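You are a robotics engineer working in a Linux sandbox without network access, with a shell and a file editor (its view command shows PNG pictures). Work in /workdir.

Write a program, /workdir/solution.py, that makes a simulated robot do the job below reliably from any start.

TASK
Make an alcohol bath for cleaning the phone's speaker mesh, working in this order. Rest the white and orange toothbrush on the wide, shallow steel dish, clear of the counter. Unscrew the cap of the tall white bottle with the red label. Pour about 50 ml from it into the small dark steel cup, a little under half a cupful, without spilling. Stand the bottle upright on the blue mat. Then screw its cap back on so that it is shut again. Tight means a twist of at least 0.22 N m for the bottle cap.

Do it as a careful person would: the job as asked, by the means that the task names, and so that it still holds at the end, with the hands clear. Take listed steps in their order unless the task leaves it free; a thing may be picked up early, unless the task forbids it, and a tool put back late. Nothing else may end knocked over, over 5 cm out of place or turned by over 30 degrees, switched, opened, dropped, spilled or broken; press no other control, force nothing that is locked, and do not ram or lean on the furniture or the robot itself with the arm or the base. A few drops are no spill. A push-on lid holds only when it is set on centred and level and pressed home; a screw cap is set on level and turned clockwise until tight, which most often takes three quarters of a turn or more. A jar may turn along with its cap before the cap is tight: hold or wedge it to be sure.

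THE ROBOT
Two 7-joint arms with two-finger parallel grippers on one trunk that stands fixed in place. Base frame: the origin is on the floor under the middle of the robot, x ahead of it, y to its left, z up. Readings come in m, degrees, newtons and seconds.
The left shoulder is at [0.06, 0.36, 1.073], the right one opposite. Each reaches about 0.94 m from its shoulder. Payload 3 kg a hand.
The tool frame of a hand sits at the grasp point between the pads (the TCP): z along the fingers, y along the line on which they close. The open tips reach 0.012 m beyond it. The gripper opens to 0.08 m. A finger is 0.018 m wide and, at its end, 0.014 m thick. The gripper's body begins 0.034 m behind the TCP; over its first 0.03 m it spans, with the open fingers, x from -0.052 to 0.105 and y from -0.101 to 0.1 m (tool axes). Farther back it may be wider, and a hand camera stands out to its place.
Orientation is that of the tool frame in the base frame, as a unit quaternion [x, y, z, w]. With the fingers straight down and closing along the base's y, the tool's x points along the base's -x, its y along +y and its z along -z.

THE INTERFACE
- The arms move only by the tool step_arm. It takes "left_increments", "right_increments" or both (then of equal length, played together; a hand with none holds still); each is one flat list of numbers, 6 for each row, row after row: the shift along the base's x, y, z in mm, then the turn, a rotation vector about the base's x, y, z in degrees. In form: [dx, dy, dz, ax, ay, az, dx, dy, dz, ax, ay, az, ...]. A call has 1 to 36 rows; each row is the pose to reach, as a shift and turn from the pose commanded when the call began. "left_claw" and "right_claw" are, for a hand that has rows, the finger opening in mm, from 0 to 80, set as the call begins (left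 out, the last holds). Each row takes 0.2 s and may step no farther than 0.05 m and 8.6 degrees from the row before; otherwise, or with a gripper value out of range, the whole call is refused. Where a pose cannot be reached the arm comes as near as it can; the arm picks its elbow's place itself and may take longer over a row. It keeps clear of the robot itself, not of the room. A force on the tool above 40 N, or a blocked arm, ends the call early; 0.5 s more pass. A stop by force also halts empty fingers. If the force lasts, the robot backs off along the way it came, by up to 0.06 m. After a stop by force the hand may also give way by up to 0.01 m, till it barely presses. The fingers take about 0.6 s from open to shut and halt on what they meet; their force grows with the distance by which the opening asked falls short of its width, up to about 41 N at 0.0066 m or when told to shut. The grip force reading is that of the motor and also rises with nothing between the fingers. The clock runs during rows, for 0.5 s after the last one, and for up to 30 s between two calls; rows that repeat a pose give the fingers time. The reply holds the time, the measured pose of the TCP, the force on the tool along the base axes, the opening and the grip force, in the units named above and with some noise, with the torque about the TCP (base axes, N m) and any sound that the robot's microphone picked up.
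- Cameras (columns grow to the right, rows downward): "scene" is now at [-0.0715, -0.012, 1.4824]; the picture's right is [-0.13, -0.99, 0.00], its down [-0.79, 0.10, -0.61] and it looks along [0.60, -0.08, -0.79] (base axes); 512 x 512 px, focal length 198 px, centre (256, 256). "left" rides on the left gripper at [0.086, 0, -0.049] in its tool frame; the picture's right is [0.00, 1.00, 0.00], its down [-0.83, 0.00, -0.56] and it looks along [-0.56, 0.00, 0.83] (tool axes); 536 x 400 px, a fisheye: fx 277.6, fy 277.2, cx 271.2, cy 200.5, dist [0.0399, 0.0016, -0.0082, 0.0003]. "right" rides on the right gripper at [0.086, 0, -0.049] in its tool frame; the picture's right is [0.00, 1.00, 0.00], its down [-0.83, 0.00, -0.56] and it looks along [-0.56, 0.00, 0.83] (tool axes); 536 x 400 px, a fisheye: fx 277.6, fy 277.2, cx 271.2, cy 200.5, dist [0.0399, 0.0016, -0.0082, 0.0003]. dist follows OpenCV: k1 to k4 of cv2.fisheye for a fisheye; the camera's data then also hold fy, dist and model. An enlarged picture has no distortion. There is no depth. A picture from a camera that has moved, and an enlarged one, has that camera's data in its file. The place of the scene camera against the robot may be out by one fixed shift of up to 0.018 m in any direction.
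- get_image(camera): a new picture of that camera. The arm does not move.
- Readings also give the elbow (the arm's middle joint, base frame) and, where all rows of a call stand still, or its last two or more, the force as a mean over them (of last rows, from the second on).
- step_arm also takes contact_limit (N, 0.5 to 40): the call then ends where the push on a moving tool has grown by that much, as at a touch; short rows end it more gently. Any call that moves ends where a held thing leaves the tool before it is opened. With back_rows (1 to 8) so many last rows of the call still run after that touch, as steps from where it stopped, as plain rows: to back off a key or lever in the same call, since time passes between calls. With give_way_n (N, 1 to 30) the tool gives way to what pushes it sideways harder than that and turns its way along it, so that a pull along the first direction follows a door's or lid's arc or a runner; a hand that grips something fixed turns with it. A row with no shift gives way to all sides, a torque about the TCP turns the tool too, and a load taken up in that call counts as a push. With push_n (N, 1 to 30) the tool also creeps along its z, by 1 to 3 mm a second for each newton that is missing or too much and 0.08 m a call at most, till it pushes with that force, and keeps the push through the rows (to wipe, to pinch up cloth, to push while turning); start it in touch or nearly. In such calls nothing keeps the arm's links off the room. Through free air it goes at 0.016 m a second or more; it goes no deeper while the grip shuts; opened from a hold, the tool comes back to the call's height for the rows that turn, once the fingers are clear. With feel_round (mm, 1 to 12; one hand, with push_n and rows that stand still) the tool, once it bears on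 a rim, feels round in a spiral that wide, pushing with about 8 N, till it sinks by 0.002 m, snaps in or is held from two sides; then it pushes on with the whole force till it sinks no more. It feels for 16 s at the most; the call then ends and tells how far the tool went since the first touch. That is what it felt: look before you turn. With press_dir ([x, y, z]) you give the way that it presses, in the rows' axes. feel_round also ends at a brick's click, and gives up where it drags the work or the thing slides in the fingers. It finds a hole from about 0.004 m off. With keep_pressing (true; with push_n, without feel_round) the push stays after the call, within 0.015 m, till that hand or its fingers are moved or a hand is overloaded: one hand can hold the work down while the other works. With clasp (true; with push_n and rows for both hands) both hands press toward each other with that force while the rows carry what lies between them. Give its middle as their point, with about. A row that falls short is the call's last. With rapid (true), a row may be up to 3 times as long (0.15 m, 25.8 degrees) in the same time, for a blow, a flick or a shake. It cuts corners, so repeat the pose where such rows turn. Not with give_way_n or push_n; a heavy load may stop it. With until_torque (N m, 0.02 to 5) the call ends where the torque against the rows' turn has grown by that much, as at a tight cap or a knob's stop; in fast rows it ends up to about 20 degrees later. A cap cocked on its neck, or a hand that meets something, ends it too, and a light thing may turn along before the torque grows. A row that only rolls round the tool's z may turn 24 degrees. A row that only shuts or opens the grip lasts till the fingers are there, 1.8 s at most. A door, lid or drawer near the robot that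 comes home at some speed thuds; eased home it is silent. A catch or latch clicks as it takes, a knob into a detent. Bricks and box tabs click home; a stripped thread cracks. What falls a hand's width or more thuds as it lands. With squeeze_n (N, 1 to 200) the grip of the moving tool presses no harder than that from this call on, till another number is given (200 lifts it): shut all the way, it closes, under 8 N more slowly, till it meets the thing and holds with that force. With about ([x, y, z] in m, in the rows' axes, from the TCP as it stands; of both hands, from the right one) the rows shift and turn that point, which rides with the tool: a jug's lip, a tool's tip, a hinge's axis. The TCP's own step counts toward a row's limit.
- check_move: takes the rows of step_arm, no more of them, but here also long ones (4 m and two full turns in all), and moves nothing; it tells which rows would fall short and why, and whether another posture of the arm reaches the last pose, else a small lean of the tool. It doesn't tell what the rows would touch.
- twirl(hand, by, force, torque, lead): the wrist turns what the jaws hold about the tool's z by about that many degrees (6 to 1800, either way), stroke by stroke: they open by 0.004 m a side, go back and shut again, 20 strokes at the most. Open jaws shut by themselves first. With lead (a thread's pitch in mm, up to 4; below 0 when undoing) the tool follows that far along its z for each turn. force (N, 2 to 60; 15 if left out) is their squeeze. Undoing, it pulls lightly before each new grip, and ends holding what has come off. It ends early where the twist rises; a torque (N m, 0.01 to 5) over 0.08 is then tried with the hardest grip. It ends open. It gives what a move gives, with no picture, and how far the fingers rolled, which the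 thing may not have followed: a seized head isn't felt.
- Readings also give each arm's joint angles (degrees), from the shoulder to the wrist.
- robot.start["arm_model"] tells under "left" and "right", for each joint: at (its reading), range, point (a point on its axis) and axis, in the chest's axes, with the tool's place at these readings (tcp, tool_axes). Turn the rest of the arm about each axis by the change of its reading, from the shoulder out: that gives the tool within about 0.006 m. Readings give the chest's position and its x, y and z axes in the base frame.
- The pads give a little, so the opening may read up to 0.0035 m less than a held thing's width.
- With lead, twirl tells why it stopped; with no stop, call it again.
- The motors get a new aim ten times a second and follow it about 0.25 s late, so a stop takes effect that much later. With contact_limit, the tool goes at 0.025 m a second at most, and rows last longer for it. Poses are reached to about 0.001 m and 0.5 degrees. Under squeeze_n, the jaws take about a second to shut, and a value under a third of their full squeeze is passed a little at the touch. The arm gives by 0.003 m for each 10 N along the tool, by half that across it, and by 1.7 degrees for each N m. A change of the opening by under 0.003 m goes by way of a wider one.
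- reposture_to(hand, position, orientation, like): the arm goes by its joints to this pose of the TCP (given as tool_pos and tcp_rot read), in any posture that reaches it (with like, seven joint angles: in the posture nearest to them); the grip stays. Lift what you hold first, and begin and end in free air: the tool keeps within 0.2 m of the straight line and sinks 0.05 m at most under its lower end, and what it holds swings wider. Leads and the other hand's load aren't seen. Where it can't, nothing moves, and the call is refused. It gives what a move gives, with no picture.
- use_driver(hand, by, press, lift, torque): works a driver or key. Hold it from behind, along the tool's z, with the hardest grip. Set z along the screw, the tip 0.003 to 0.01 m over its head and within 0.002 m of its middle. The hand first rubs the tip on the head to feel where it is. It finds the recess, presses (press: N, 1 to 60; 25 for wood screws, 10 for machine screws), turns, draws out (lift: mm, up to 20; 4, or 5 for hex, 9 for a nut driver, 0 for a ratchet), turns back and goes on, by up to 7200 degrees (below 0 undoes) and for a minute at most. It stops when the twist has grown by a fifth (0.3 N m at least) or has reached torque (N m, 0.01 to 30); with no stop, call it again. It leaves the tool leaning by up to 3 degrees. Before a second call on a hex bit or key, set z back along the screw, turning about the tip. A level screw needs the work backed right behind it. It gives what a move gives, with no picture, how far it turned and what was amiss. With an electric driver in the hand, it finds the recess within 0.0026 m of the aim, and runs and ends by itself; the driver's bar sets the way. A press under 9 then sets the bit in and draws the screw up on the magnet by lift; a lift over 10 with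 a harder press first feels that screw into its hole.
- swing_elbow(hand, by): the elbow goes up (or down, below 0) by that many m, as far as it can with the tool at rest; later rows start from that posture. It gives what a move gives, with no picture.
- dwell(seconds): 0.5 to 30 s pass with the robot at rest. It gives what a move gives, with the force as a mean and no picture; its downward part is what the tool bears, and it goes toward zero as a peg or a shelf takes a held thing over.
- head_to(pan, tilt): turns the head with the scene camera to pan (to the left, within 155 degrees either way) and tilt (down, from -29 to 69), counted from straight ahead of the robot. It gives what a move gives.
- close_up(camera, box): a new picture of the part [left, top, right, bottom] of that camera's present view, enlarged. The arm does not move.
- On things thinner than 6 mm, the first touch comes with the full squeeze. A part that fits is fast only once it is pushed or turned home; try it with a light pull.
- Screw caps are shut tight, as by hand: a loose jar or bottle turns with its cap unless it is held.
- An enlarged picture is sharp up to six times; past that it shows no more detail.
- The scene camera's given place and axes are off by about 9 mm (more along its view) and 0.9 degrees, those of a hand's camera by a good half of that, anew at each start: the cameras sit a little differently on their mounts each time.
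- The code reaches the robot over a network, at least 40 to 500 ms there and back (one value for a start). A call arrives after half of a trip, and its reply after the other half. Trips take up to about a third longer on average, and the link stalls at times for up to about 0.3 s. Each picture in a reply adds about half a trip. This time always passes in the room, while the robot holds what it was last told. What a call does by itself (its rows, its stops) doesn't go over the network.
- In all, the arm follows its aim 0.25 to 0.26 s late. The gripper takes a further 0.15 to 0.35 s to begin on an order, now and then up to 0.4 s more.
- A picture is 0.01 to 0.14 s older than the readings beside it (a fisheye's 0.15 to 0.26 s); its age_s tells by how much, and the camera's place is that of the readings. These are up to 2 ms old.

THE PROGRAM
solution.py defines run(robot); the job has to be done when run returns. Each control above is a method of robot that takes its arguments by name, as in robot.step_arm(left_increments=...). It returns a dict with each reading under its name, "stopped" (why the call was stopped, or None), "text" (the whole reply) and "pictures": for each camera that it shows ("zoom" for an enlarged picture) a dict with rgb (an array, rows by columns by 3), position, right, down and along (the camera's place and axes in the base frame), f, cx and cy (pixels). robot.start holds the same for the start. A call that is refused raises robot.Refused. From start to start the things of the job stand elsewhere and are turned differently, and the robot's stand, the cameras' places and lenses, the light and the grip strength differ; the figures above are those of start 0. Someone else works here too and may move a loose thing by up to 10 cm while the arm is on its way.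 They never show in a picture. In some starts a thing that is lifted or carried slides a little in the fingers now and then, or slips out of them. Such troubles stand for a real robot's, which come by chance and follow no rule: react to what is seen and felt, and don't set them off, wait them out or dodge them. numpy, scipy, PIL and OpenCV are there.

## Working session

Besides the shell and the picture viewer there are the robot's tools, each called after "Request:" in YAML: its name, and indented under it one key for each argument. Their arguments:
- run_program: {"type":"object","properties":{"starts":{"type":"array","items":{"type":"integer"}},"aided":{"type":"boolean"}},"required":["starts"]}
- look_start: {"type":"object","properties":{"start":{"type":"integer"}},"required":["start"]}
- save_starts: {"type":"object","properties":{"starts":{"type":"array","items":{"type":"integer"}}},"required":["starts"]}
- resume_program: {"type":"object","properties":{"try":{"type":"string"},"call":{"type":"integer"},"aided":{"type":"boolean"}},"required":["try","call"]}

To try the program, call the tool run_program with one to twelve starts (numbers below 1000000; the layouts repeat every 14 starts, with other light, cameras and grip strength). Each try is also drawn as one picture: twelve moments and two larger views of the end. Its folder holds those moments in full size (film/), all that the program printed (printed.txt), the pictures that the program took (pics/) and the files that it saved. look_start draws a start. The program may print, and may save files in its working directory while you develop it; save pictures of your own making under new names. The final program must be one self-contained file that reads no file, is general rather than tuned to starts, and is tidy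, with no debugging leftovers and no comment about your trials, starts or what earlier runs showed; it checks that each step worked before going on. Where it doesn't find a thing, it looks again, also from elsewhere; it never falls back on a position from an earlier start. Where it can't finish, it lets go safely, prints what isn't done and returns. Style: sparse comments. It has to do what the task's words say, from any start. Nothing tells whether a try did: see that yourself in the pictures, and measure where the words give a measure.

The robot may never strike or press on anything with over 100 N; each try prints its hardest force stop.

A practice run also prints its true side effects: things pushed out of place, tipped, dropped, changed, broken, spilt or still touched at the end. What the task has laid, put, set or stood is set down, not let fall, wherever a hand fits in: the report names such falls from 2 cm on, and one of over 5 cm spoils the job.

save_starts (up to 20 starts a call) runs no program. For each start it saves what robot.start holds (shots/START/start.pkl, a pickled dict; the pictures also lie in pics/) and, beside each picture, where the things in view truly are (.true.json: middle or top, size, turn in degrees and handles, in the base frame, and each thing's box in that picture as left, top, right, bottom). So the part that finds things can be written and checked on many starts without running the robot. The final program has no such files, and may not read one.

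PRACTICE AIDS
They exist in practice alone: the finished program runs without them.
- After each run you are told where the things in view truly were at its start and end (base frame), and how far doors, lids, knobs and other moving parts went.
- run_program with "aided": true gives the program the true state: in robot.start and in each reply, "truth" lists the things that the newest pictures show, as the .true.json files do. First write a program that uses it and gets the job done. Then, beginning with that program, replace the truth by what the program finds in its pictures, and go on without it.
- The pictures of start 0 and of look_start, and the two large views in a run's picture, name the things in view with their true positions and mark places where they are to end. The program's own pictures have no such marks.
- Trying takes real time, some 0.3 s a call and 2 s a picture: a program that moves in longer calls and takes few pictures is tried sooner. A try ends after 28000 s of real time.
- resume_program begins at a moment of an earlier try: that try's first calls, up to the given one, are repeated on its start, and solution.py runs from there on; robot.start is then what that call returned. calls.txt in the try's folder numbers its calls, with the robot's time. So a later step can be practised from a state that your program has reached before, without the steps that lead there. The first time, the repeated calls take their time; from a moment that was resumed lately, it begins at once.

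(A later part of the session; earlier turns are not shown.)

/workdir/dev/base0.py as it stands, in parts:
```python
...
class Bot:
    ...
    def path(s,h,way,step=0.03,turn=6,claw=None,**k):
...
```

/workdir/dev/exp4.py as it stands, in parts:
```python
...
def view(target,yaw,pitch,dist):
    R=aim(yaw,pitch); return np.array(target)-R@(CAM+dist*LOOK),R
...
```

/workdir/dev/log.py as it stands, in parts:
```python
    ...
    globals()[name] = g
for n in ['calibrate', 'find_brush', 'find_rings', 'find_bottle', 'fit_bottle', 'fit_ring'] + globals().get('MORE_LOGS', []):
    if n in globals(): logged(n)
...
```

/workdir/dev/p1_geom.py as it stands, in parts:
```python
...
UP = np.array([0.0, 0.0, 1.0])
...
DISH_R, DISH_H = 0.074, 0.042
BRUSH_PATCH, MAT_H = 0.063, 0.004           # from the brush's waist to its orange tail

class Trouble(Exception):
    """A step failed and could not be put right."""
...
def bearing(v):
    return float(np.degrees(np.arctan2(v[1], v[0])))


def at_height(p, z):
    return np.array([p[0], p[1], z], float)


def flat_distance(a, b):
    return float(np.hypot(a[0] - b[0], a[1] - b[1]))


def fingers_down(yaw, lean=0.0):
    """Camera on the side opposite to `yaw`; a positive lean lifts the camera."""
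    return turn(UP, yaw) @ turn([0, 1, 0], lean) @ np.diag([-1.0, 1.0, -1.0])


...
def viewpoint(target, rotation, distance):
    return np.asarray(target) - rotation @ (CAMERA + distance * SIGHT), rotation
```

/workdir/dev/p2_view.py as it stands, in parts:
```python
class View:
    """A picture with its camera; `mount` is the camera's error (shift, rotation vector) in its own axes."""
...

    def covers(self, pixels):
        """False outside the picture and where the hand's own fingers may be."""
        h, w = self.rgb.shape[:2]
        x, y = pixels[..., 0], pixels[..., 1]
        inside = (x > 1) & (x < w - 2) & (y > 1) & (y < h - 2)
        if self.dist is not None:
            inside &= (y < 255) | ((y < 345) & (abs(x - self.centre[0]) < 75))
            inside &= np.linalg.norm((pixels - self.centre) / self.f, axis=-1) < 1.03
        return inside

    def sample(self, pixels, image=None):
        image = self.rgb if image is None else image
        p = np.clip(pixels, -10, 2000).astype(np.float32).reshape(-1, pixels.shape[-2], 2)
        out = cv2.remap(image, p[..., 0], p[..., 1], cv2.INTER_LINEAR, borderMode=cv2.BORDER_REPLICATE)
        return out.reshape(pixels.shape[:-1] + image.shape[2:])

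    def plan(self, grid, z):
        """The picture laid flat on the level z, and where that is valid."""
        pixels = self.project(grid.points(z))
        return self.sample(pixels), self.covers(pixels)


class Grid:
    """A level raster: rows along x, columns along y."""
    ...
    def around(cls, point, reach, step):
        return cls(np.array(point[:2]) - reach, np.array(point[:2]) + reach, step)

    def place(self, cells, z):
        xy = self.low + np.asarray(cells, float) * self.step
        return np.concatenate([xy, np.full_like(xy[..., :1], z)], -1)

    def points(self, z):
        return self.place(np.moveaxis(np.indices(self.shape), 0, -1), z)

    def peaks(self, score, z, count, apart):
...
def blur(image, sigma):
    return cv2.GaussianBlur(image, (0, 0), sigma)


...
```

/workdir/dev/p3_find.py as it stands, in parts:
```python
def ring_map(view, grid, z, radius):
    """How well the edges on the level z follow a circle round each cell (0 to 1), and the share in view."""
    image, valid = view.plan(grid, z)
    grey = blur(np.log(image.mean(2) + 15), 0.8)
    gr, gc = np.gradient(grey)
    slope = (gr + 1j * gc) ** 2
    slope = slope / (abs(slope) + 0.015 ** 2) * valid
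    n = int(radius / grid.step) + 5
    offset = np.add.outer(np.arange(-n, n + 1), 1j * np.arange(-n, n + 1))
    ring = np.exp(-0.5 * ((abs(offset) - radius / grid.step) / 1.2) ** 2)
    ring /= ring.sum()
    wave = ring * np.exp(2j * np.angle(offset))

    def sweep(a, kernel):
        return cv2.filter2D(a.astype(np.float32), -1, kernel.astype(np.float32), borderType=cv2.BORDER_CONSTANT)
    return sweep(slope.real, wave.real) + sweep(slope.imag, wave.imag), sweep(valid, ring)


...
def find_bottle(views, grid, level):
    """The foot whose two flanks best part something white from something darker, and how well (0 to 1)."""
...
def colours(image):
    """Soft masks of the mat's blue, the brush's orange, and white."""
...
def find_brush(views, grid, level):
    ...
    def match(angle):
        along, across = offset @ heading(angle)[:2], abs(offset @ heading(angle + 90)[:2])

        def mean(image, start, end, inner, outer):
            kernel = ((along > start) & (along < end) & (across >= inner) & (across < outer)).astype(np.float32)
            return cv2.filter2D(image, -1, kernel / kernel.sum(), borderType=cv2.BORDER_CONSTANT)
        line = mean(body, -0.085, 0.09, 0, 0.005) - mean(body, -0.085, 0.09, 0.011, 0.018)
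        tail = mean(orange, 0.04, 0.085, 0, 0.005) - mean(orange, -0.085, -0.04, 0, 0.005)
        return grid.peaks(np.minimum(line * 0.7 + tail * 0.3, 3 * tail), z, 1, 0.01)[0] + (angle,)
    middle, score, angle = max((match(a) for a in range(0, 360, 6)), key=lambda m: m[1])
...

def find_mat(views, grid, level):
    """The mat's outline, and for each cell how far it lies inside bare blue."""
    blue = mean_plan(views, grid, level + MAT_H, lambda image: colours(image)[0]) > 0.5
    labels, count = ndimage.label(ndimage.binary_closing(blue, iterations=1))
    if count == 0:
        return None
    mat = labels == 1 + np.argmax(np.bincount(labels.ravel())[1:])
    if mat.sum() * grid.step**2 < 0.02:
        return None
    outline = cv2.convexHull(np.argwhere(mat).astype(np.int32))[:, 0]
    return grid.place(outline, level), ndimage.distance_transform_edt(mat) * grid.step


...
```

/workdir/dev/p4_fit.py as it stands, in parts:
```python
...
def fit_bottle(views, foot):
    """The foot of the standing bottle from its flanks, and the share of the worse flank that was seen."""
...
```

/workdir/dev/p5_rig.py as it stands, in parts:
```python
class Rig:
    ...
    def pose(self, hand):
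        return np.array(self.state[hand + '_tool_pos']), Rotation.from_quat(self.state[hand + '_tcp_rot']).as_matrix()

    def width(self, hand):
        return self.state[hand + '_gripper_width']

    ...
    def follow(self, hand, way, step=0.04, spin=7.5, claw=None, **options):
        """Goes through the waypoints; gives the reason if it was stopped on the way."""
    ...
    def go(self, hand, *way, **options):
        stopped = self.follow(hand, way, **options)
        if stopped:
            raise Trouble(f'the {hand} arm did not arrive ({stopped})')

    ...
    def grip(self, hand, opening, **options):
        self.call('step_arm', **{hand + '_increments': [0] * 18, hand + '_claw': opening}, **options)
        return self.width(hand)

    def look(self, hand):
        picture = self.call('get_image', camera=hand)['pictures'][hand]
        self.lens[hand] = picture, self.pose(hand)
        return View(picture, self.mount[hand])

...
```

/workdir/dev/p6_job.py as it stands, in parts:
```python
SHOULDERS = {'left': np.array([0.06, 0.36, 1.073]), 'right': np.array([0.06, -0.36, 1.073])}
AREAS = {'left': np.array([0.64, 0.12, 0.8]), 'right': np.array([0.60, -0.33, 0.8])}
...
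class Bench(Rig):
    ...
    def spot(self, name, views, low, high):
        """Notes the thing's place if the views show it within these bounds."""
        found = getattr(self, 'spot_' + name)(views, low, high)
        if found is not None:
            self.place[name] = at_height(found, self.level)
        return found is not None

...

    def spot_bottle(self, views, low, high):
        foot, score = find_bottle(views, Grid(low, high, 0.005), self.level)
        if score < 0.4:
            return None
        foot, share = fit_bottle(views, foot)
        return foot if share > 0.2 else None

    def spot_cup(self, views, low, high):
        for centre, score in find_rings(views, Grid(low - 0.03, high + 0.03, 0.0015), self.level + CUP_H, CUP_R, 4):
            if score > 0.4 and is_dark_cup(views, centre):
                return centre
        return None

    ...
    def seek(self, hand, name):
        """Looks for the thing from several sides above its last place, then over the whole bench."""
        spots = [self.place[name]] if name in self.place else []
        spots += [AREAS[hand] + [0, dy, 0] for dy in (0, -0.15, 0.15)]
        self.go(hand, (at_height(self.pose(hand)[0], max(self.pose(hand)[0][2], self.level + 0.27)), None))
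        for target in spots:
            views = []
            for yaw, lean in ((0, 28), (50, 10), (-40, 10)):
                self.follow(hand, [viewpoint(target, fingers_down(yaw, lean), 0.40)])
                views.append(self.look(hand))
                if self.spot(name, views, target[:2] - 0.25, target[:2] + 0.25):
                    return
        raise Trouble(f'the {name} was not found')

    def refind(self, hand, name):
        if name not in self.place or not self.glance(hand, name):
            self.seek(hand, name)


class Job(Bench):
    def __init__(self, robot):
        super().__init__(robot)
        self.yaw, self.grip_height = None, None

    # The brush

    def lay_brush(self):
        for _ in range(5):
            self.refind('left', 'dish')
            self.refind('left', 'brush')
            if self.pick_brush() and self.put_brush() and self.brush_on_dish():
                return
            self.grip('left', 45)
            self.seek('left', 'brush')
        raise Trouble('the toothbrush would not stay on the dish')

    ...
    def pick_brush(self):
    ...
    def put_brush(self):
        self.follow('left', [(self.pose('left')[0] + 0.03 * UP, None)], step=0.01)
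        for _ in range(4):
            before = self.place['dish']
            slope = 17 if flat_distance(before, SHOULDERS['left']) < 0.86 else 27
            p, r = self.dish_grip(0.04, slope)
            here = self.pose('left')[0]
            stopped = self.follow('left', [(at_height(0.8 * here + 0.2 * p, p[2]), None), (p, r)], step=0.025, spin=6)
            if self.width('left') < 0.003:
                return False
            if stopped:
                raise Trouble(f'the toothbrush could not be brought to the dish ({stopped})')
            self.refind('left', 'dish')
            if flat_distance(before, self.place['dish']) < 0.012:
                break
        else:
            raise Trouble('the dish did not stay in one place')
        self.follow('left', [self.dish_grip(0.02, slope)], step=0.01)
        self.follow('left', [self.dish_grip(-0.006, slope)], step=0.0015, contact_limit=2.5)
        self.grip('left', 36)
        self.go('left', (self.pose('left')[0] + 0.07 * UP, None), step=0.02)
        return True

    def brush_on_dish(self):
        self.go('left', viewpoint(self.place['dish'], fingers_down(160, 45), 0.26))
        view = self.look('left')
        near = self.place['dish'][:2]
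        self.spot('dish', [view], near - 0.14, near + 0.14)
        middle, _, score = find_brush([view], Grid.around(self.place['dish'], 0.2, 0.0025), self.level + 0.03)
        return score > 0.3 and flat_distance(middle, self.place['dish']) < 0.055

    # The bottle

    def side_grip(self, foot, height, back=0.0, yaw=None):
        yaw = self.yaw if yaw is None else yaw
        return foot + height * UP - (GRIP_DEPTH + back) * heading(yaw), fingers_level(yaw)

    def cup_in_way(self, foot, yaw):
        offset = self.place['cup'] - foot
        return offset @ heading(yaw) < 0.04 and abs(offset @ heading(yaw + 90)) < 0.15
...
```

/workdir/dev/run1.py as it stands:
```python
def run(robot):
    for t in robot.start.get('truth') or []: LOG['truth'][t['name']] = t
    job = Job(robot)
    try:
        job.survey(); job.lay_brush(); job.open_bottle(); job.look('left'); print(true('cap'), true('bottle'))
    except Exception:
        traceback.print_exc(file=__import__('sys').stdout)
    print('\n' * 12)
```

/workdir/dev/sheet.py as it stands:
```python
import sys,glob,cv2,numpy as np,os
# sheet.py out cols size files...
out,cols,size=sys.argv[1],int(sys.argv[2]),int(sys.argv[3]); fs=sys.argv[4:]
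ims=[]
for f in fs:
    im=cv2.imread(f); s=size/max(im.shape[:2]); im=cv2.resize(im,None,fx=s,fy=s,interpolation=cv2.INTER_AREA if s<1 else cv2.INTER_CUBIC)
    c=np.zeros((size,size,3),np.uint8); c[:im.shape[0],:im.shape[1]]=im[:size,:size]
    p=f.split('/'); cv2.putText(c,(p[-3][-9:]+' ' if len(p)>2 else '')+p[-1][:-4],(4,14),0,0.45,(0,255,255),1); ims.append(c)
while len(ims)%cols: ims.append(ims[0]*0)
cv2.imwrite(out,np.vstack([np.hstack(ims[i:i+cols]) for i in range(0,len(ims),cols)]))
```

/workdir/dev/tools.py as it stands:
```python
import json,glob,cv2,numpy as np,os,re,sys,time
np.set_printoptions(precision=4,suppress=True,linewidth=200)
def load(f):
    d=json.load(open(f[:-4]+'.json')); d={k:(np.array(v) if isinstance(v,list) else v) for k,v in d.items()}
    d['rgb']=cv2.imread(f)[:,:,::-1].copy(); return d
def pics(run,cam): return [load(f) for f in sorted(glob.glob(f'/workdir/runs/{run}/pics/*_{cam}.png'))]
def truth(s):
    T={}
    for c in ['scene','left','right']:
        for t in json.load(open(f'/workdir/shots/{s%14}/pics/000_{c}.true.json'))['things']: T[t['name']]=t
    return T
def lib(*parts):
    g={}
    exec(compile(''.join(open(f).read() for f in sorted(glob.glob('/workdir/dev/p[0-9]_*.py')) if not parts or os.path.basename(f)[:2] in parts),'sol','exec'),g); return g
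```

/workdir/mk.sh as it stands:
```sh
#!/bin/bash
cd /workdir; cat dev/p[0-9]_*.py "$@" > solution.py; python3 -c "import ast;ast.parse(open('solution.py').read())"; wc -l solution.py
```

View /workdir/v/a.png

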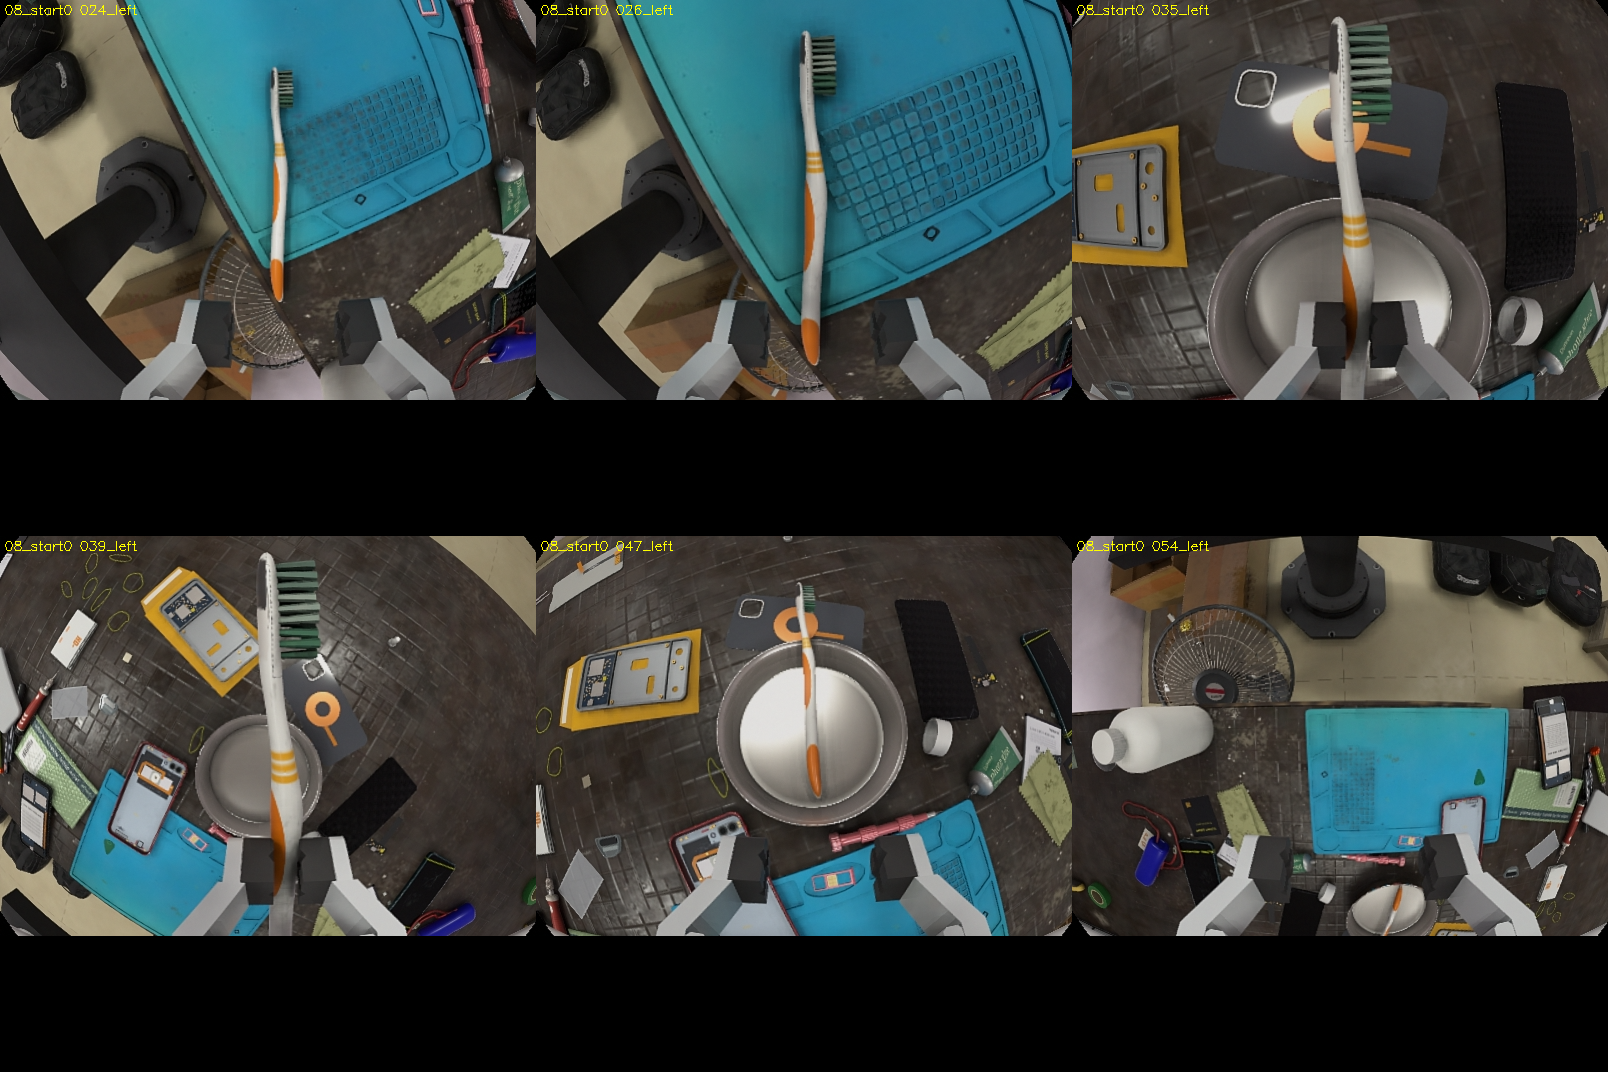

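```bash
cd /workdir && python3 - <<'E'
s=open('dev/p2_view.py').read()
s=s.replace('''    def covers(self, pixels):
        """False outside the picture and where the hand's own fingers may be."""''','''    def covers(self, pixels, fingers=True):
        """False outside the picture and where the hand's own fingers may be."""''')
s=s.replace("inside &= (y < 255) | ((y < 345) & (abs(x - self.centre[0]) < 75))","inside &= (y < 255) | ((y < 345) & (abs(x - self.centre[0]) < 75)) | (not fingers)")
s=s.replace('''    def plan(self, grid, z):''','''    def plan(self, grid, z, fingers=True):''').replace("return self.sample(pixels), self.covers(pixels)","return self.sample(pixels), self.covers(pixels, fingers)")
open('dev/p2_view.py','w').write(s)
s=open('dev/p3_find.py').read()
s=s.replace('''    image, valid = view.plan(grid, z)
    grey = blur(np.log(image.mean(2) + 15), 0.8)''','''    image, valid = view.plan(grid, z, fingers=False)
    grey = blur(np.log(image.mean(2) + 15), 0.8)''')
s=s.replace('''        return grid.peaks(np.minimum(line * 0.7 + tail * 0.3, 3 * tail), z, 1, 0.01)[0] + (angle,)''','''        neck = np.minimum(mean(white, -0.07, -0.04, 0, 0.005), mean(white, 0.01, 0.035, 0, 0.005))
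        return grid.peaks(np.minimum(line * 0.7 + tail * 0.3, 3 * np.minimum(tail, neck)), z, 1, 0.01)[0] + (angle,)''')
s=s.replace('''def find_mat(''','''def orange_in_dish(views, dish):
    """The area and the height of the orange on which the views agree within the dish's rim."""
    grid = Grid.around(dish, DISH_R, 0.0015)
    inside = np.linalg.norm(grid.points(dish[2]) - dish, axis=-1) < DISH_R - 0.005

    def area(height):
        masks = [colours(v.plan(grid, dish[2] + height)[0])[1] for v in views]
        return float((np.min(masks, 0) * inside).sum()) * grid.step**2
    return max((area(height), height) for height in np.arange(0.005, 0.1, 0.005))


def find_mat(''')
open('dev/p3_find.py','w').write(s)
s=open('dev/p1_geom.py').read()
s=s.replace("0.063, 0.004","0.066, 0.004")
open('dev/p1_geom.py','w').write(s)
s=open('dev/p6_job.py').read()
a=s.index("        for target in spots:"); b=s.index("        raise Trouble(f'the {name} was not found')")
s=s[:a]+'''        for target in spots:
            views = []
            for side in (0, 40, -40):
                yaw = bearing(target - SHOULDERS[hand]) + side
                self.follow(hand, [viewpoint(target, fingers_down(yaw, 8), 0.41)])
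                views.append(self.look(hand))
                if len(views) > 1 and self.spot(name, views, target[:2] - 0.22, target[:2] + 0.22):
                    return
'''+s[b:]
a=s.index("    def brush_on_dish"); b=s.index("    # The bottle")
s=s[:a]+'''    def brush_on_dish(self):
        views, dish = [], self.place['dish']
        self.go('left', (at_height(self.pose('left')[0], self.level + 0.13), None))
        for side in (-0.05, 0.05):
            outward = bearing(dish - SHOULDERS['left'])
            p, r = viewpoint(dish, fingers_down(outward + 180, 48), 0.25)
            self.follow('left', [(p + side * r[:, 1], r)])
            views.append(self.look('left'))
        self.spot('dish', views, dish[:2] - 0.14, dish[:2] + 0.14)
        area, height = orange_in_dish(views, self.place['dish'])
        return area > 0.00006 and height < 0.058

'''+s[b:]
s=s.replace('''            if self.pick_brush() and self.put_brush() and self.brush_on_dish():
                return
            self.grip('left', 45)
            self.seek('left', 'brush')
''','''            if self.pick_brush():
                self.put_brush()
                if self.brush_on_dish():
                    return
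            self.grip('left', 36)
            self.seek('left', 'brush')
''')
s=s.replace('''            if self.width('left') < 0.003:
                return False
''','''            if self.width('left') < 0.003:
                return
''').replace('''        self.go('left', (self.pose('left')[0] + 0.07 * UP, None), step=0.02)
        return True
''','''        self.go('left', (self.pose('left')[0] + 0.03 * UP, None), step=0.01)
''')
s=s.replace('''            self.refind('left', 'dish')
            self.refind('left', 'brush')
            if self.pick''','''            for name in ('dish', 'brush'):
                if name not in self.place:
                    self.seek('left', name)
            if self.pick''')
open('dev/p6_job.py','w').write(s)
E
sed -i "s/'fit_ring'\] +/'fit_ring', 'orange_in_dish'] +/" dev/log.py; ./mk.sh dev/log.py dev/run1.py
```

```text
961 solution.py
```

Request:
run_program:
  starts: [0]
  aided: true

```text
start 0: the program ran to its end; ended at 210 s after 102 calls; force stops 0; side effects: none; picture: runs/009_start0/film.png
truly, at the start (base frame, m): toothbrush middle [0.556, 0.033, 0.809], turned -113.0 degrees; steel parts dish middle [0.85, 0.11, 0.821], turned -90.0 degrees; alcohol bottle middle [0.545, -0.196, 0.893], turned -27.0 degrees; steel rinse cup middle [0.573, -0.346, 0.826], turned -151.0 degrees; silicone repair mat middle [0.628, 0.137, 0.802], turned -90.0 degrees; bottle cap middle [0.545, -0.196, 0.98], turned -27.0 degrees; sim tray middle [0.721, 0.136, 0.803], turned -100.0 degrees; pink swivel cap middle [0.755, 0.123, 0.808], turned to -0.0 degrees (shut 0.0, open 360.0); phone back cover middle [0.73, 0.223, 0.808], turned 94.0 degrees; pry pick middle [0.621, 0.243, 0.802], turned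 -80.0 degrees; pink screwdriver middle [0.748, 0.068, 0.806], turned 83.0 degrees; tape roll middle [0.808, 0.004, 0.816], turned -31.0 degrees; black wrapper middle [0.687, -0.199, 0.8]; glue tube middle [0.758, -0.049, 0.809], turned -165.0 degrees; microfibre cloth middle [0.687, -0.125, 0.805]; used display pouch middle [0.668, 0.387, 0.806], turned 169.0 degrees
truly, at the end (base frame, m): toothbrush middle [0.875, 0.096, 0.835], turned 163.0 degrees; steel parts dish middle [0.85, 0.11, 0.821], turned -90.0 degrees; alcohol bottle middle [0.545, -0.196, 0.893], turned -27.0 degrees; steel rinse cup middle [0.573, -0.346, 0.826], turned -151.0 degrees; silicone repair mat middle [0.628, 0.137, 0.802], turned -90.0 degrees; pink screwdriver middle [0.748, 0.068, 0.806], turned 83.0 degrees; pink swivel cap middle [0.755, 0.123, 0.808], turned to -0.0 degrees (shut 0.0, open 360.0); sim tray middle [0.721, 0.136, 0.803], turned -100.0 degrees; tape roll middle [0.808, 0.004, 0.816], turned -31.0 degrees; bottle cap middle [0.545, -0.196, 0.98], turned -27.0 degrees; glue tube middle [0.758, -0.049, 0.809], turned -165.0 degrees; phone back cover middle [0.73, 0.223, 0.808], turned 94.0 degrees; rubber band middle [0.843, 0.203, 0.801], turned -86.0 degrees; cracked display middle [0.887, -0.046, 0.801], turned -104.0 degrees; charging board middle [0.868, -0.093, 0.801], turned -93.0 degrees; pry pick middle [0.621, 0.243, 0.802], turned -80.0 degrees
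truly, parts that move: pink swivel cap turns from 0 (shut) to 360 (open) degrees: -0 at the start, -0 to -0 on the way, -0 at the end
w 0.0799 
   [91] find_bottle ([ 0.5495 -0.1971  0.8003],0.7748)
   [91] fit_bottle ([ 0.5447 -0.1955  0.8003],0.9750)
  SPOT bottle True [ 0.5447 -0.1955  0.8003] true ([0.545, -0.196, 0.893], 0, -27.0) ERR [-0.3  0.5]
<< seek None
92 191s reposture_to r [0.4658, -0.2898, 1.0706] q [-1, -33, -3, 164, 97, 48, 52] F [-1.0, 0.3, -0.2] w 0.0799 
   [93] find_bottle ([ 0.5597 -0.1805  0.8003],0.8702)
   [93] fit_bottle ([ 0.5445 -0.1967  0.8003],1.0000)
  SPOT bottle True [ 0.5445 -0.1967  0.8003] true ([0.545, -0.196, 0.893], 0, -27.0) ERR [-0.5 -0.7]
94 194s step_arm r [0.4655, -0.2907, 0.918] q [-3, 10, -14, 162, 114, 89, 9] F [0.2, 0.4, 0.7] w 0.0799 
   [95] find_bottle ([ 0.5945 -0.1117  0.8003],0.3314)
  SPOT bottle False [ 0.5445 -0.1967  0.8003] true ([0.545, -0.196, 0.893], 0, -27.0) ERR None
>> back_out (0)
96 196s step_arm r [0.4654, -0.2907, 0.918] q [-3, 10, -14, 162, 114, 89, 9] F [0.3, -0.9, -0.4] w 0.0799 
97 199s step_arm r [0.4656, -0.2906, 1.0707] q [-2, -26, -11, 167, 110, 70, 34] F [0.7, -0.2, 0.0] w 0.0799 
<< back_out None
>> seek (right,bottle)
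98 201s step_arm r [0.4656, -0.2906, 1.0706] q [-2, -26, -11, 167, 110, 70, 34] F [0.1, 0.3, -0.2] w 0.0799 
99 206s step_arm r [0.4482, -0.2293, 1.1089] q [7, -21, 10, 133, 3, 76, -3] F [-0.7, 0.3, 0.5] w 0.0799 
101 210s step_arm r [0.4913, -0.2838, 1.1079] q [9, -17, 3, 131, -5, 72, -45] F [-0.3, 0.1, 0.7] w 0.0799 
   [102] find_bottle ([ 0.5495 -0.1967  0.8003],0.8002)
   [102] fit_bottle ([ 0.5445 -0.1954  0.8003],0.9625)
  SPOT bottle True [ 0.5445 -0.1954  0.8003] true ([0.545, -0.196, 0.893], 0, -27.0) ERR [-0.5  0.6]
<< seek None
Traceback (most recent call last):
  File "solution.py", line 958, in run
    job.survey(); job.lay_brush(); job.open_bottle(); job.look('left'); print(true('cap'), true('bottle'))
                                   ~~~~~~~~~~~~~~~^^
  File "solution.py", line 949, in g
    print(f'>> {name}', short(a)); r = f(self, *a, **k); print(f'<< {name}', short(r)); return r
                                       ~^^^^^^^^^^^^^^^
  File "solution.py", line 895, in open_bottle
    self.take_bottle()
    ~~~~~~~~~~~~~~~~^^
  File "solution.py", line 949, in g
    print(f'>> {name}', short(a)); r = f(self, *a, **k); print(f'<< {name}', short(r)); return r
                                       ~^^^^^^^^^^^^^^^
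  File "solution.py", line 831, in take_bottle
    raise Trouble('the bottle could not be gripped')
<run_path>.Trouble: the bottle could not be gripped
```

```bash
cd /workdir && sed -n '/>> put_brush/,/>> back_out/p' runs/009_start0/printed.txt | head -40 | cut -c1-150; python3 dev/sheet.py v/a.png 3 536 $(ls runs/009_start0/pics/*_right.png | sed -n '9,11p')
```

```text
>> put_brush ()
23 48s step_arm l [0.5578, 0.0383, 0.8486] q [4, 33, 34, 113, -44, 51, -49] F [-0.2, 0.1, 0.1] w 0.0081 
24 53s step_arm l [0.8806, 0.1002, 0.8866] q [-7, 68, 41, 61, -57, 34, -155] F [-0.1, 0.6, -0.4] w 0.0081 
   [25] find_rings (([0.846  0.106  0.8423],0.5028),([0.862  0.246  0.8423],0.2203),([0.914  0.19   0.8423],0.1981))
  SPOT dish True [0.846  0.106  0.8003] true ([0.85, 0.11, 0.821], 0, -90.0) ERR [-4. -4.]
26 56s step_arm l [0.8763, 0.0952, 0.8668] q [-6, 69, 40, 62, -58, 32, -153] F [-0.5, 0.3, 0.5] w 0.0081 
27 59s step_arm l [0.8763, 0.0966, 0.8504] q [-6, 71, 39, 61, -58, 31, -154] F [0.8, 0.2, -0.2] w 0.008 stopped in row 13 (left hand): the force on th
28 61s step_arm l [0.8763, 0.0966, 0.8506] q [-6, 71, 39, 61, -58, 31, -154] F [-0.8, 0.1, -0.3] w 0.0361 
29 63s step_arm l [0.8764, 0.0956, 0.8809] q [-7, 68, 40, 63, -57, 33, -154] F [-0.7, 0.4, -0.1] w 0.0361 
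<< put_brush None
>> brush_on_dish ()
30 65s step_arm l [0.8771, 0.0976, 0.9306] q [-8, 63, 42, 64, -55, 36, -156] F [0.4, 1.1, -0.1] w 0.0361 
31 68s step_arm l [0.7836, 0.1776, 0.9477] q [-12, 39, 22, 96, -94, 0, -104] F [0.1, -0.2, 0.2] w 0.0361 
33 70s step_arm l [0.7523, 0.0827, 0.9452] q [-4, 38, 24, 97, -100, 7, -93] F [-0.6, 0.1, -0.6] w 0.0361 
   [34] find_rings (([0.848  0.108  0.8423],0.7521),([0.732  0.188  0.8423],0.3175),([0.692  0.088  0.8423],0.2811))
  SPOT dish True [0.848  0.108  0.8003] true ([0.85, 0.11, 0.821], 0, -90.0) ERR [-2. -2.]
   [34] orange_in_dish (0.0004,0.0350)
<< brush_on_dish True
<< lay_brush None
>> open_bottle ()
>> take_bottle ()
   [35] find_rings (([ 0.574  -0.344   0.8523],0.8020),([ 0.5515 -0.2135  0.8523],0.5105),([ 0.4165 -0.224   0.8523],0.4086),([ 0.4855 -0.3905  0.8523
  SPOT cup True [ 0.574  -0.344   0.8003] true ([0.573, -0.346, 0.826], 0, -151.0) ERR [1. 2.]
   [36] find_bottle ([ 0.5408 -0.1749  0.8003],0.9113)
   [36] fit_bottle ([ 0.5476 -0.1977  0.8003],0.8750)
  SPOT bottle True [ 0.5476 -0.1977  0.8003] true ([0.545, -0.196, 0.893], 0, -27.0) ERR [ 2.6 -1.7]
37 75s reposture_to r [0.4686, -0.2918, 1.0703] q [0, -32, -4, 164, 97, 49, 52] F [0.6, -0.3, 0.5] w 0.0799 
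   [38] find_bottle ([ 0.5626 -0.1777  0.8003],0.9114)
   [38] fit_bottle ([ 0.5447 -0.1976  0.8003],1.0000)
  SPOT bottle True [ 0.5447 -0.1976  0.8003] true ([0.545, -0.196, 0.893], 0, -27.0) ERR [-0.3 -1.6]
39 79s step_arm r [0.4649, -0.2919, 0.9175] q [-2, 9, -15, 162, 113, 88, 9] F [0.6, -0.4, 0.4] w 0.0799 
   [40] find_bottle ([ 0.6147 -0.0876  0.8003],0.3425)
  SPOT bottle False [ 0.5447 -0.1976  0.8003] true ([0.545, -0.196, 0.893], 0, -27.0) ERR None
>> back_out (0)
```

View /workdir/v/a.png

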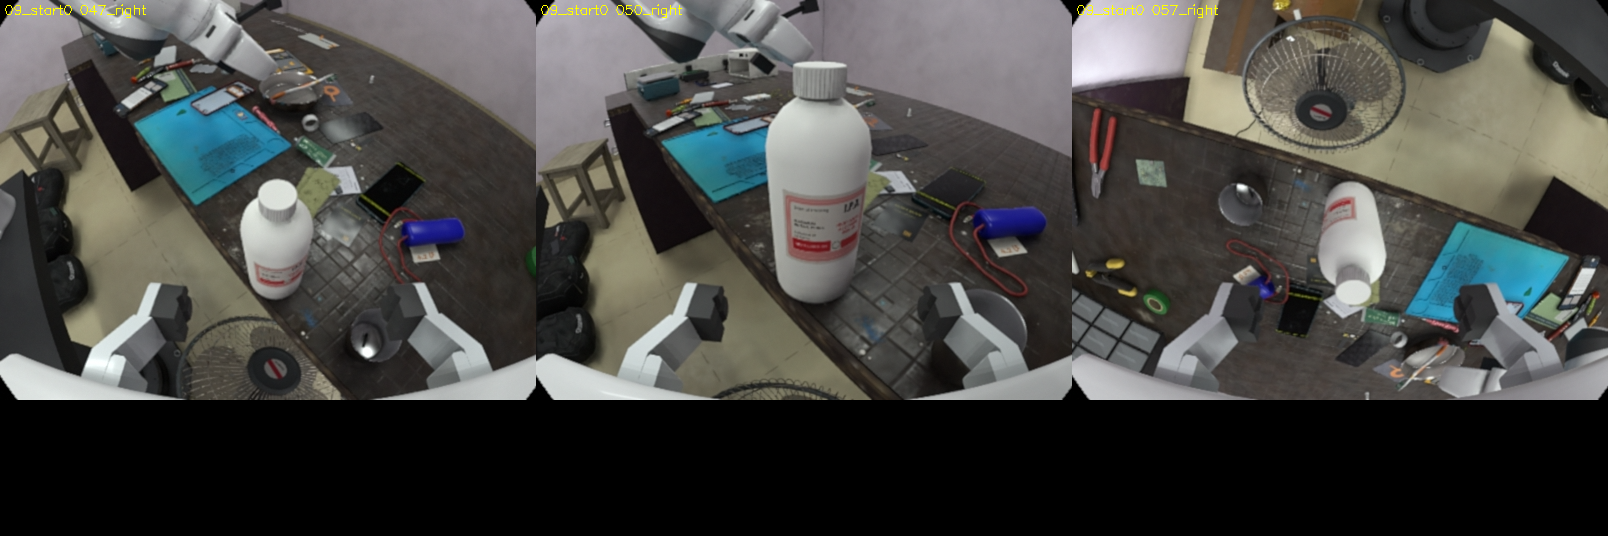

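```bash
cd /workdir && grep calibrate runs/009_start0/printed.txt; cat > dev/t6.py <<'E'
import sys; sys.path.insert(0,'dev')
from tools import *
g=lib('p1','p2','p3','p4'); globals().update(g)
m=eval('['+re.sub(r'\s+',',',re.findall(r'calibrate \(\[\s*(.*?)\s*\]',open('runs/009_start0/printed.txt').read())[1])+']'); m=np.array(m)
for f in ['047','050']:
    v=View(load(f'runs/009_start0/pics/{f}_right.png'),m)
    for d in [(0,0),(0.005,-0.005),(0.015,0.015),(-0.012,0.01),(0.03,0),(0,0.05)]:
        foot,share=fit_bottle([v],np.array([0.545+d[0],-0.196+d[1],0.8])); print(f,d,(foot[:2]-[0.545,-0.196])*1000,share)
E
python3 dev/t6.py
```

```text
   [15] calibrate ([-0.0047 -0.0011  0.0074 -0.0029  0.0041 -0.0013],0.8003)
   [15] calibrate ([-0.006   0.0004 -0.006   0.0119 -0.0074 -0.0073],0.7992)
047 (0, 0) [-0.247 -1.65 ] 1.0
047 (0.005, -0.005) [-0.2211 -1.6743] 1.0
047 (0.015, 0.015) [-0.1839 -1.5609] 1.0
047 (-0.012, 0.01) [ -80.2996 -140.9483] 0.0
047 (0.03, 0) [-109.7404  -74.8947] 0.0
047 (0, 0.05) [ 0.1846 40.8495] 0.175
050 (0, 0) [-0.3169 -1.8747] 0.725
050 (0.005, -0.005) [-0.4702 -2.1023] 0.75
050 (0.015, 0.015) [-0.287  -1.8338] 0.725
050 (-0.012, 0.01) [-17.0284   3.3798] 0.3
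050 (0.03, 0) [ 12.7209 -10.5583] 0.15
050 (0, 0.05) [ 2.312  54.6981] 0.0
```

```bash
cd /workdir && python3 - <<'E'
s=open('dev/p6_job.py').read()
a=s.index("    def spot_bottle"); b=s.index("    def spot_cup")
s=s[:a]+'''    def spot_bottle(self, views, low, high):
        if 'bottle' in self.place:
            foot, share = fit_bottle(views, self.place['bottle'])
            if share > 0.5 and flat_distance(foot, self.place['bottle']) < 0.012:
                return foot
        foot, score = find_bottle(views, Grid(low, high, 0.005), self.level)
        if score < 0.4:
            return None
        foot, share = fit_bottle(views, foot)
        return foot if share > 0.35 else None

'''+s[b:]
s=s.replace('''                if self.brush_on_dish():
                    return
''','''                if self.brush_on_dish():
                    return self.park()
''')
s=s.replace('''    # The brush
''','''    def park(self):
        self.go('left', (at_height(self.pose('left')[0], self.level + 0.25), None),
                (AREAS['left'] + [-0.08, 0.1, 0.32], fingers_down(-150)))

    # The brush
''')
open('dev/p6_job.py','w').write(s)
E
./mk.sh dev/log.py dev/run1.py
```

```text
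969 solution.py
```

Request:
run_program:
  starts: [0]
  aided: true

```text
start 0: the program ran to its end; ended at 270 s after 101 calls; force stops 1, the hardest at 40 N; side effects: alcohol bottle is still touched; alcohol bottle/cap is still touched; picture: runs/010_start0/film.png
truly, at the start (base frame, m): toothbrush middle [0.556, 0.033, 0.809], turned -113.0 degrees; steel parts dish middle [0.85, 0.11, 0.821], turned -90.0 degrees; alcohol bottle middle [0.545, -0.196, 0.893], turned -27.0 degrees; steel rinse cup middle [0.573, -0.346, 0.826], turned -151.0 degrees; silicone repair mat middle [0.628, 0.137, 0.802], turned -90.0 degrees; bottle cap middle [0.545, -0.196, 0.98], turned -27.0 degrees; sim tray middle [0.721, 0.136, 0.803], turned -100.0 degrees; pink swivel cap middle [0.755, 0.123, 0.808], turned to -0.0 degrees (shut 0.0, open 360.0); phone back cover middle [0.73, 0.223, 0.808], turned 94.0 degrees; pry pick middle [0.621, 0.243, 0.802], turned -80.0 degrees; pink screwdriver middle [0.748, 0.068, 0.806], turned 83.0 degrees; tape roll middle [0.808, 0.004, 0.816], turned -31.0 degrees; black wrapper middle [0.687, -0.199, 0.8]; glue tube middle [0.758, -0.049, 0.809], turned -165.0 degrees; microfibre cloth middle [0.687, -0.125, 0.805]; used display pouch middle [0.668, 0.387, 0.806], turned 169.0 degrees
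truly, at the end (base frame, m): toothbrush middle [0.881, 0.099, 0.837], turned 165.0 degrees; steel parts dish middle [0.85, 0.11, 0.821], turned -90.0 degrees; alcohol bottle middle [0.546, -0.139, 0.893], turned -27.0 degrees; steel rinse cup middle [0.573, -0.346, 0.826], turned -151.0 degrees; silicone repair mat middle [0.628, 0.137, 0.802], turned -90.0 degrees; bottle cap middle [0.544, -0.14, 1.041], turned 154.0 degrees; microfibre cloth middle [0.687, -0.125, 0.805]; black wrapper middle [0.687, -0.199, 0.8]; camera gasket middle [0.611, 0.005, 0.803], turned -55.0 degrees; camera module middle [0.725, -0.149, 0.806], turned -115.0 degrees; old battery middle [0.74, -0.132, 0.802], turned -124.0 degrees; glue tube middle [0.758, -0.049, 0.809], turned -165.0 degrees; plastic scrap middle [0.775, -0.178, 0.8], turned -125.0 degrees; red lead middle [0.726, -0.298, 0.805]; plastic scrap middle [0.785, -0.158, 0.8], turned -120.0 degrees; lead connector middle [0.754, -0.264, 0.802], turned -100.0 degrees
truly, parts that move: pink swivel cap turns from 0 (shut) to 360 (open) degrees: -0 at the start, -0 to -0 on the way, -0 at the end
F [-0.1, 0.1, 1.0] w 0.0797 
>> close_on_bottle ()
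85 194s step_arm r [0.5428, -0.1421, 0.8829] q [6, 23, 5, 147, 140, 81, 5] F [-0.4, -0.4, -0.4] w 0.0705 
<< close_on_bottle True
<< regrip None
86 198s step_arm l [0.545, -0.1398, 1.0872] q [6, 40, 58, 77, -33, 80, -107] F [-0.1, 0.8, -0.4] w 0.0502 
>> find_top (0.1890,0.0163,fall)
87 200s step_arm l [0.5452, -0.1401, 1.0514] q [6, 41, 56, 81, -34, 77, -106] F [-0.6, 0.8, -0.3] w 0.0502 
89 206s step_arm l [0.544, -0.1386, 1.0513] q [21, 31, 32, 83, -17, 71, 44] F [0.0, -0.2, -0.3] w 0.0502 
90 208s step_arm l [0.5447, -0.1401, 1.0504] q [24, 30, 28, 83, -15, 70, 64] F [0.5, -0.2, 0.7] w 0.0502 
   [91] fit_ring ([ 0.5438 -0.1393  0.9932],0.4833)
<< find_top [ 0.5438 -0.1393  0.9932]
92 210s step_arm l [0.5426, -0.1384, 1.014] q [24, 31, 28, 87, -15, 66, 64] F [0.3, -0.2, 0.2] w 0.0502 
93 214s step_arm l [0.5447, -0.1396, 0.9872] q [24, 33, 27, 88, -16, 63, 65] F [0.3, -0.3, -0.5] w 0.0502 
94 254s twirl l [0.5457, -0.1386, 0.997] q [37, 30, 11, 88, -6, 62, 99] F [1.0, 0.4, -0.5] w 0.0321 it has come off its thread and is still held
   TEXT clock: 253.9 | left_tool_pos: [0.5457, -0.1386, 0.997] | left_tcp_rot: [-0.424, 0.906, -0.004, 0.001] | left_force: [1.0, 0.4, -0.5] | left_moment: [0.0, -0.01, 0.03] | left_gripper_width: 0.0321 | left_finger_force: 41.2 | left_joint angles: [37.0, 29.9, 10.8, 88.0, -6.0, 62.1, 99.3] | left_elbow: [0.2322, 0.2093, 1.3067] | right_tool_pos: [0.5427, -0.1421, 0.883] | right_tcp_rot: [0.641, 0.3, 0.642, -0.297] | right_force: [-1.5, -0.2, 0.3] | right_moment: [0.03, -0.07, 0.03] | right_gripper_width: 0.0705 | right_finger_force: 40.9 | right_joint angles: [5.9, 22.7, 4.6, 146.8, 139.6, 80.7, 5.3] | right_elbow: [0.2567, -0.331, 1.3317] | chest position: [-0.0001, -0.0, 1.073] | chest axes: [[1.0, 0.0, 0.0], [0.0, 1.0, 0.0], [0.
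95 258s step_arm l [0.5459, -0.1386, 1.0476] q [37, 28, 11, 84, -5, 68, 99] F [0.0, -0.6, -0.2] w 0.0321 
>> find_top (0.1860,0.0130,rise)
96 260s step_arm l [0.5451, -0.1395, 1.0476] q [33, 28, 16, 83, -8, 69, 61] F [-0.4, -0.3, 0.2] w 0.0321 
98 267s step_arm l [0.5447, -0.1392, 1.0486] q [16, 33, 40, 83, -22, 72, -91] F [1.0, 0.0, -0.3] w 0.0321 
99 269s step_arm l [0.544, -0.1397, 1.0489] q [14, 35, 43, 82, -24, 73, -112] F [-0.2, 0.1, -0.8] w 0.0321 
   [100] fit_ring ([ 0.5463 -0.1386  0.987 ],0.4000)
<< find_top [ 0.5463 -0.1386  0.987 ]
<< open_bottle None
([0.544, -0.14, 1.04], 1, 154.0) ([0.546, -0.139, 0.893], 0, -27.0)
```

```bash
cd /workdir && sed -n '/>> open_bottle/,/<< regrip/p' runs/010_start0/printed.txt | cut -c1-200 | head -90; grep -n "stopped" runs/010_start0/printed.txt | cut -c1-260
```

```text
>> open_bottle ()
>> take_bottle ()
   [70] find_rings (([ 0.574  -0.344   0.8592],0.8277),([ 0.5515 -0.215   0.8592],0.5156),([ 0.418  -0.224   0.8592],0.3877),([ 0.4915 -0.3935  0.8592],0.3723))
  SPOT cup True [ 0.574  -0.344   0.8072] true ([0.573, -0.346, 0.826], 0, -151.0) ERR [1. 2.]
   [71] fit_bottle ([ 0.5475 -0.1978  0.8072],0.9000)
  SPOT bottle True [ 0.5475 -0.1978  0.8072] true ([0.545, -0.196, 0.893], 0, -27.0) ERR [ 2.5 -1.8]
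72 166s reposture_to r [0.4682, -0.2921, 1.0777] q [-5, -34, 0, 164, 96, 51, 54] F [0.2, -0.5, -0.3] w 0.0799 
   [73] fit_bottle ([ 0.5443 -0.1977  0.8072],1.0000)
  SPOT bottle True [ 0.5443 -0.1977  0.8072] true ([0.545, -0.196, 0.893], 0, -27.0) ERR [-0.7 -1.7]
74 169s step_arm r [0.4644, -0.2916, 0.925] q [-7, 8, -10, 162, 113, 87, 10] F [-0.1, -0.4, 0.6] w 0.0799 
   [75] fit_bottle ([ 0.5442 -0.1981  0.8072],0.7000)
  SPOT bottle True [ 0.5442 -0.1981  0.8072] true ([0.545, -0.196, 0.893], 0, -27.0) ERR [-0.8 -2.1]
76 172s step_arm r [0.5009, -0.2509, 0.9256] q [-3, 10, -5, 158, 122, 85, 11] F [-0.4, 0.5, 0.3] w 0.0799 
   [77] fit_bottle ([ 0.545  -0.1972  0.8072],0.6500)
  SPOT bottle True [ 0.545  -0.1972  0.8072] true ([0.545, -0.196, 0.893], 0, -27.0) ERR [-0.  -1.2]
78 174s step_arm r [0.5085, -0.241, 0.9246] q [-2, 11, -4, 157, 124, 83, 11] F [-0.1, 0.3, 0.5] w 0.0799 
79 178s step_arm r [0.5431, -0.2001, 0.9261] q [2, 14, 0, 151, 131, 80, 12] F [0.0, -0.2, 0.3] w 0.0799 
>> close_on_bottle ()
80 180s step_arm r [0.543, -0.2, 0.9262] q [2, 14, 0, 151, 131, 80, 12] F [0.0, 0.6, 0.1] w 0.0709 
<< close_on_bottle True
<< take_bottle None
>> work_spot ()
<< work_spot ([ 0.545  -0.14    0.8072],50)
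>> carry ([ 0.545  -0.14    0.8072],50,0.0200)
81 183s step_arm r [0.543, -0.1418, 0.944] q [7, 11, 5, 150, 140, 75, 11] F [0.0, -0.3, -3.2] w 0.0709 
82 188s step_arm r [0.5427, -0.1416, 0.9259] q [6, 14, 5, 149, 140, 76, 9] F [-0.1, 0.7, 0.5] w 0.0709 stopped in row 22 (right hand): the force on the tool changed by as much as was asked; the comman
<< carry None
>> regrip ()
83 190s step_arm r [0.5427, -0.1416, 0.9259] q [6, 14, 5, 149, 140, 76, 9] F [0.1, 0.3, -0.5] w 0.0797 
84 193s step_arm r [0.5429, -0.1422, 0.8828] q [6, 23, 5, 147, 140, 81, 5] F [-0.1, 0.1, 1.0] w 0.0797 
>> close_on_bottle ()
85 194s step_arm r [0.5428, -0.1421, 0.8829] q [6, 23, 5, 147, 140, 81, 5] F [-0.4, -0.4, -0.4] w 0.0705 
<< close_on_bottle True
<< regrip None
55:36 85s step_arm l [0.5584, 0.0405, 0.8284] q [0, 38, 38, 112, -50, 52, -46] F [0.2, 0.1, 2.6] w 0.0 stopped in row 2 (left hand): the force on the tool passed its limit at 40 N (the readings are from after the stop); the commanded pose is now the measured o
92:61 146s step_arm l [0.8812, 0.0993, 0.8516] q [-7, 73, 43, 58, -62, 33, -154] F [0.2, 1.3, 0.1] w 0.0078 stopped in row 17 (left hand): the force on the tool changed by as much as was asked; the commanded pose now lies on the row's line, as far along as the
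133:82 188s step_arm r [0.5427, -0.1416, 0.9259] q [6, 14, 5, 149, 140, 76, 9] F [-0.1, 0.7, 0.5] w 0.0709 stopped in row 22 (right hand): the force on the tool changed by as much as was asked; the commanded pose now lies on the row's line, as far along as the
```

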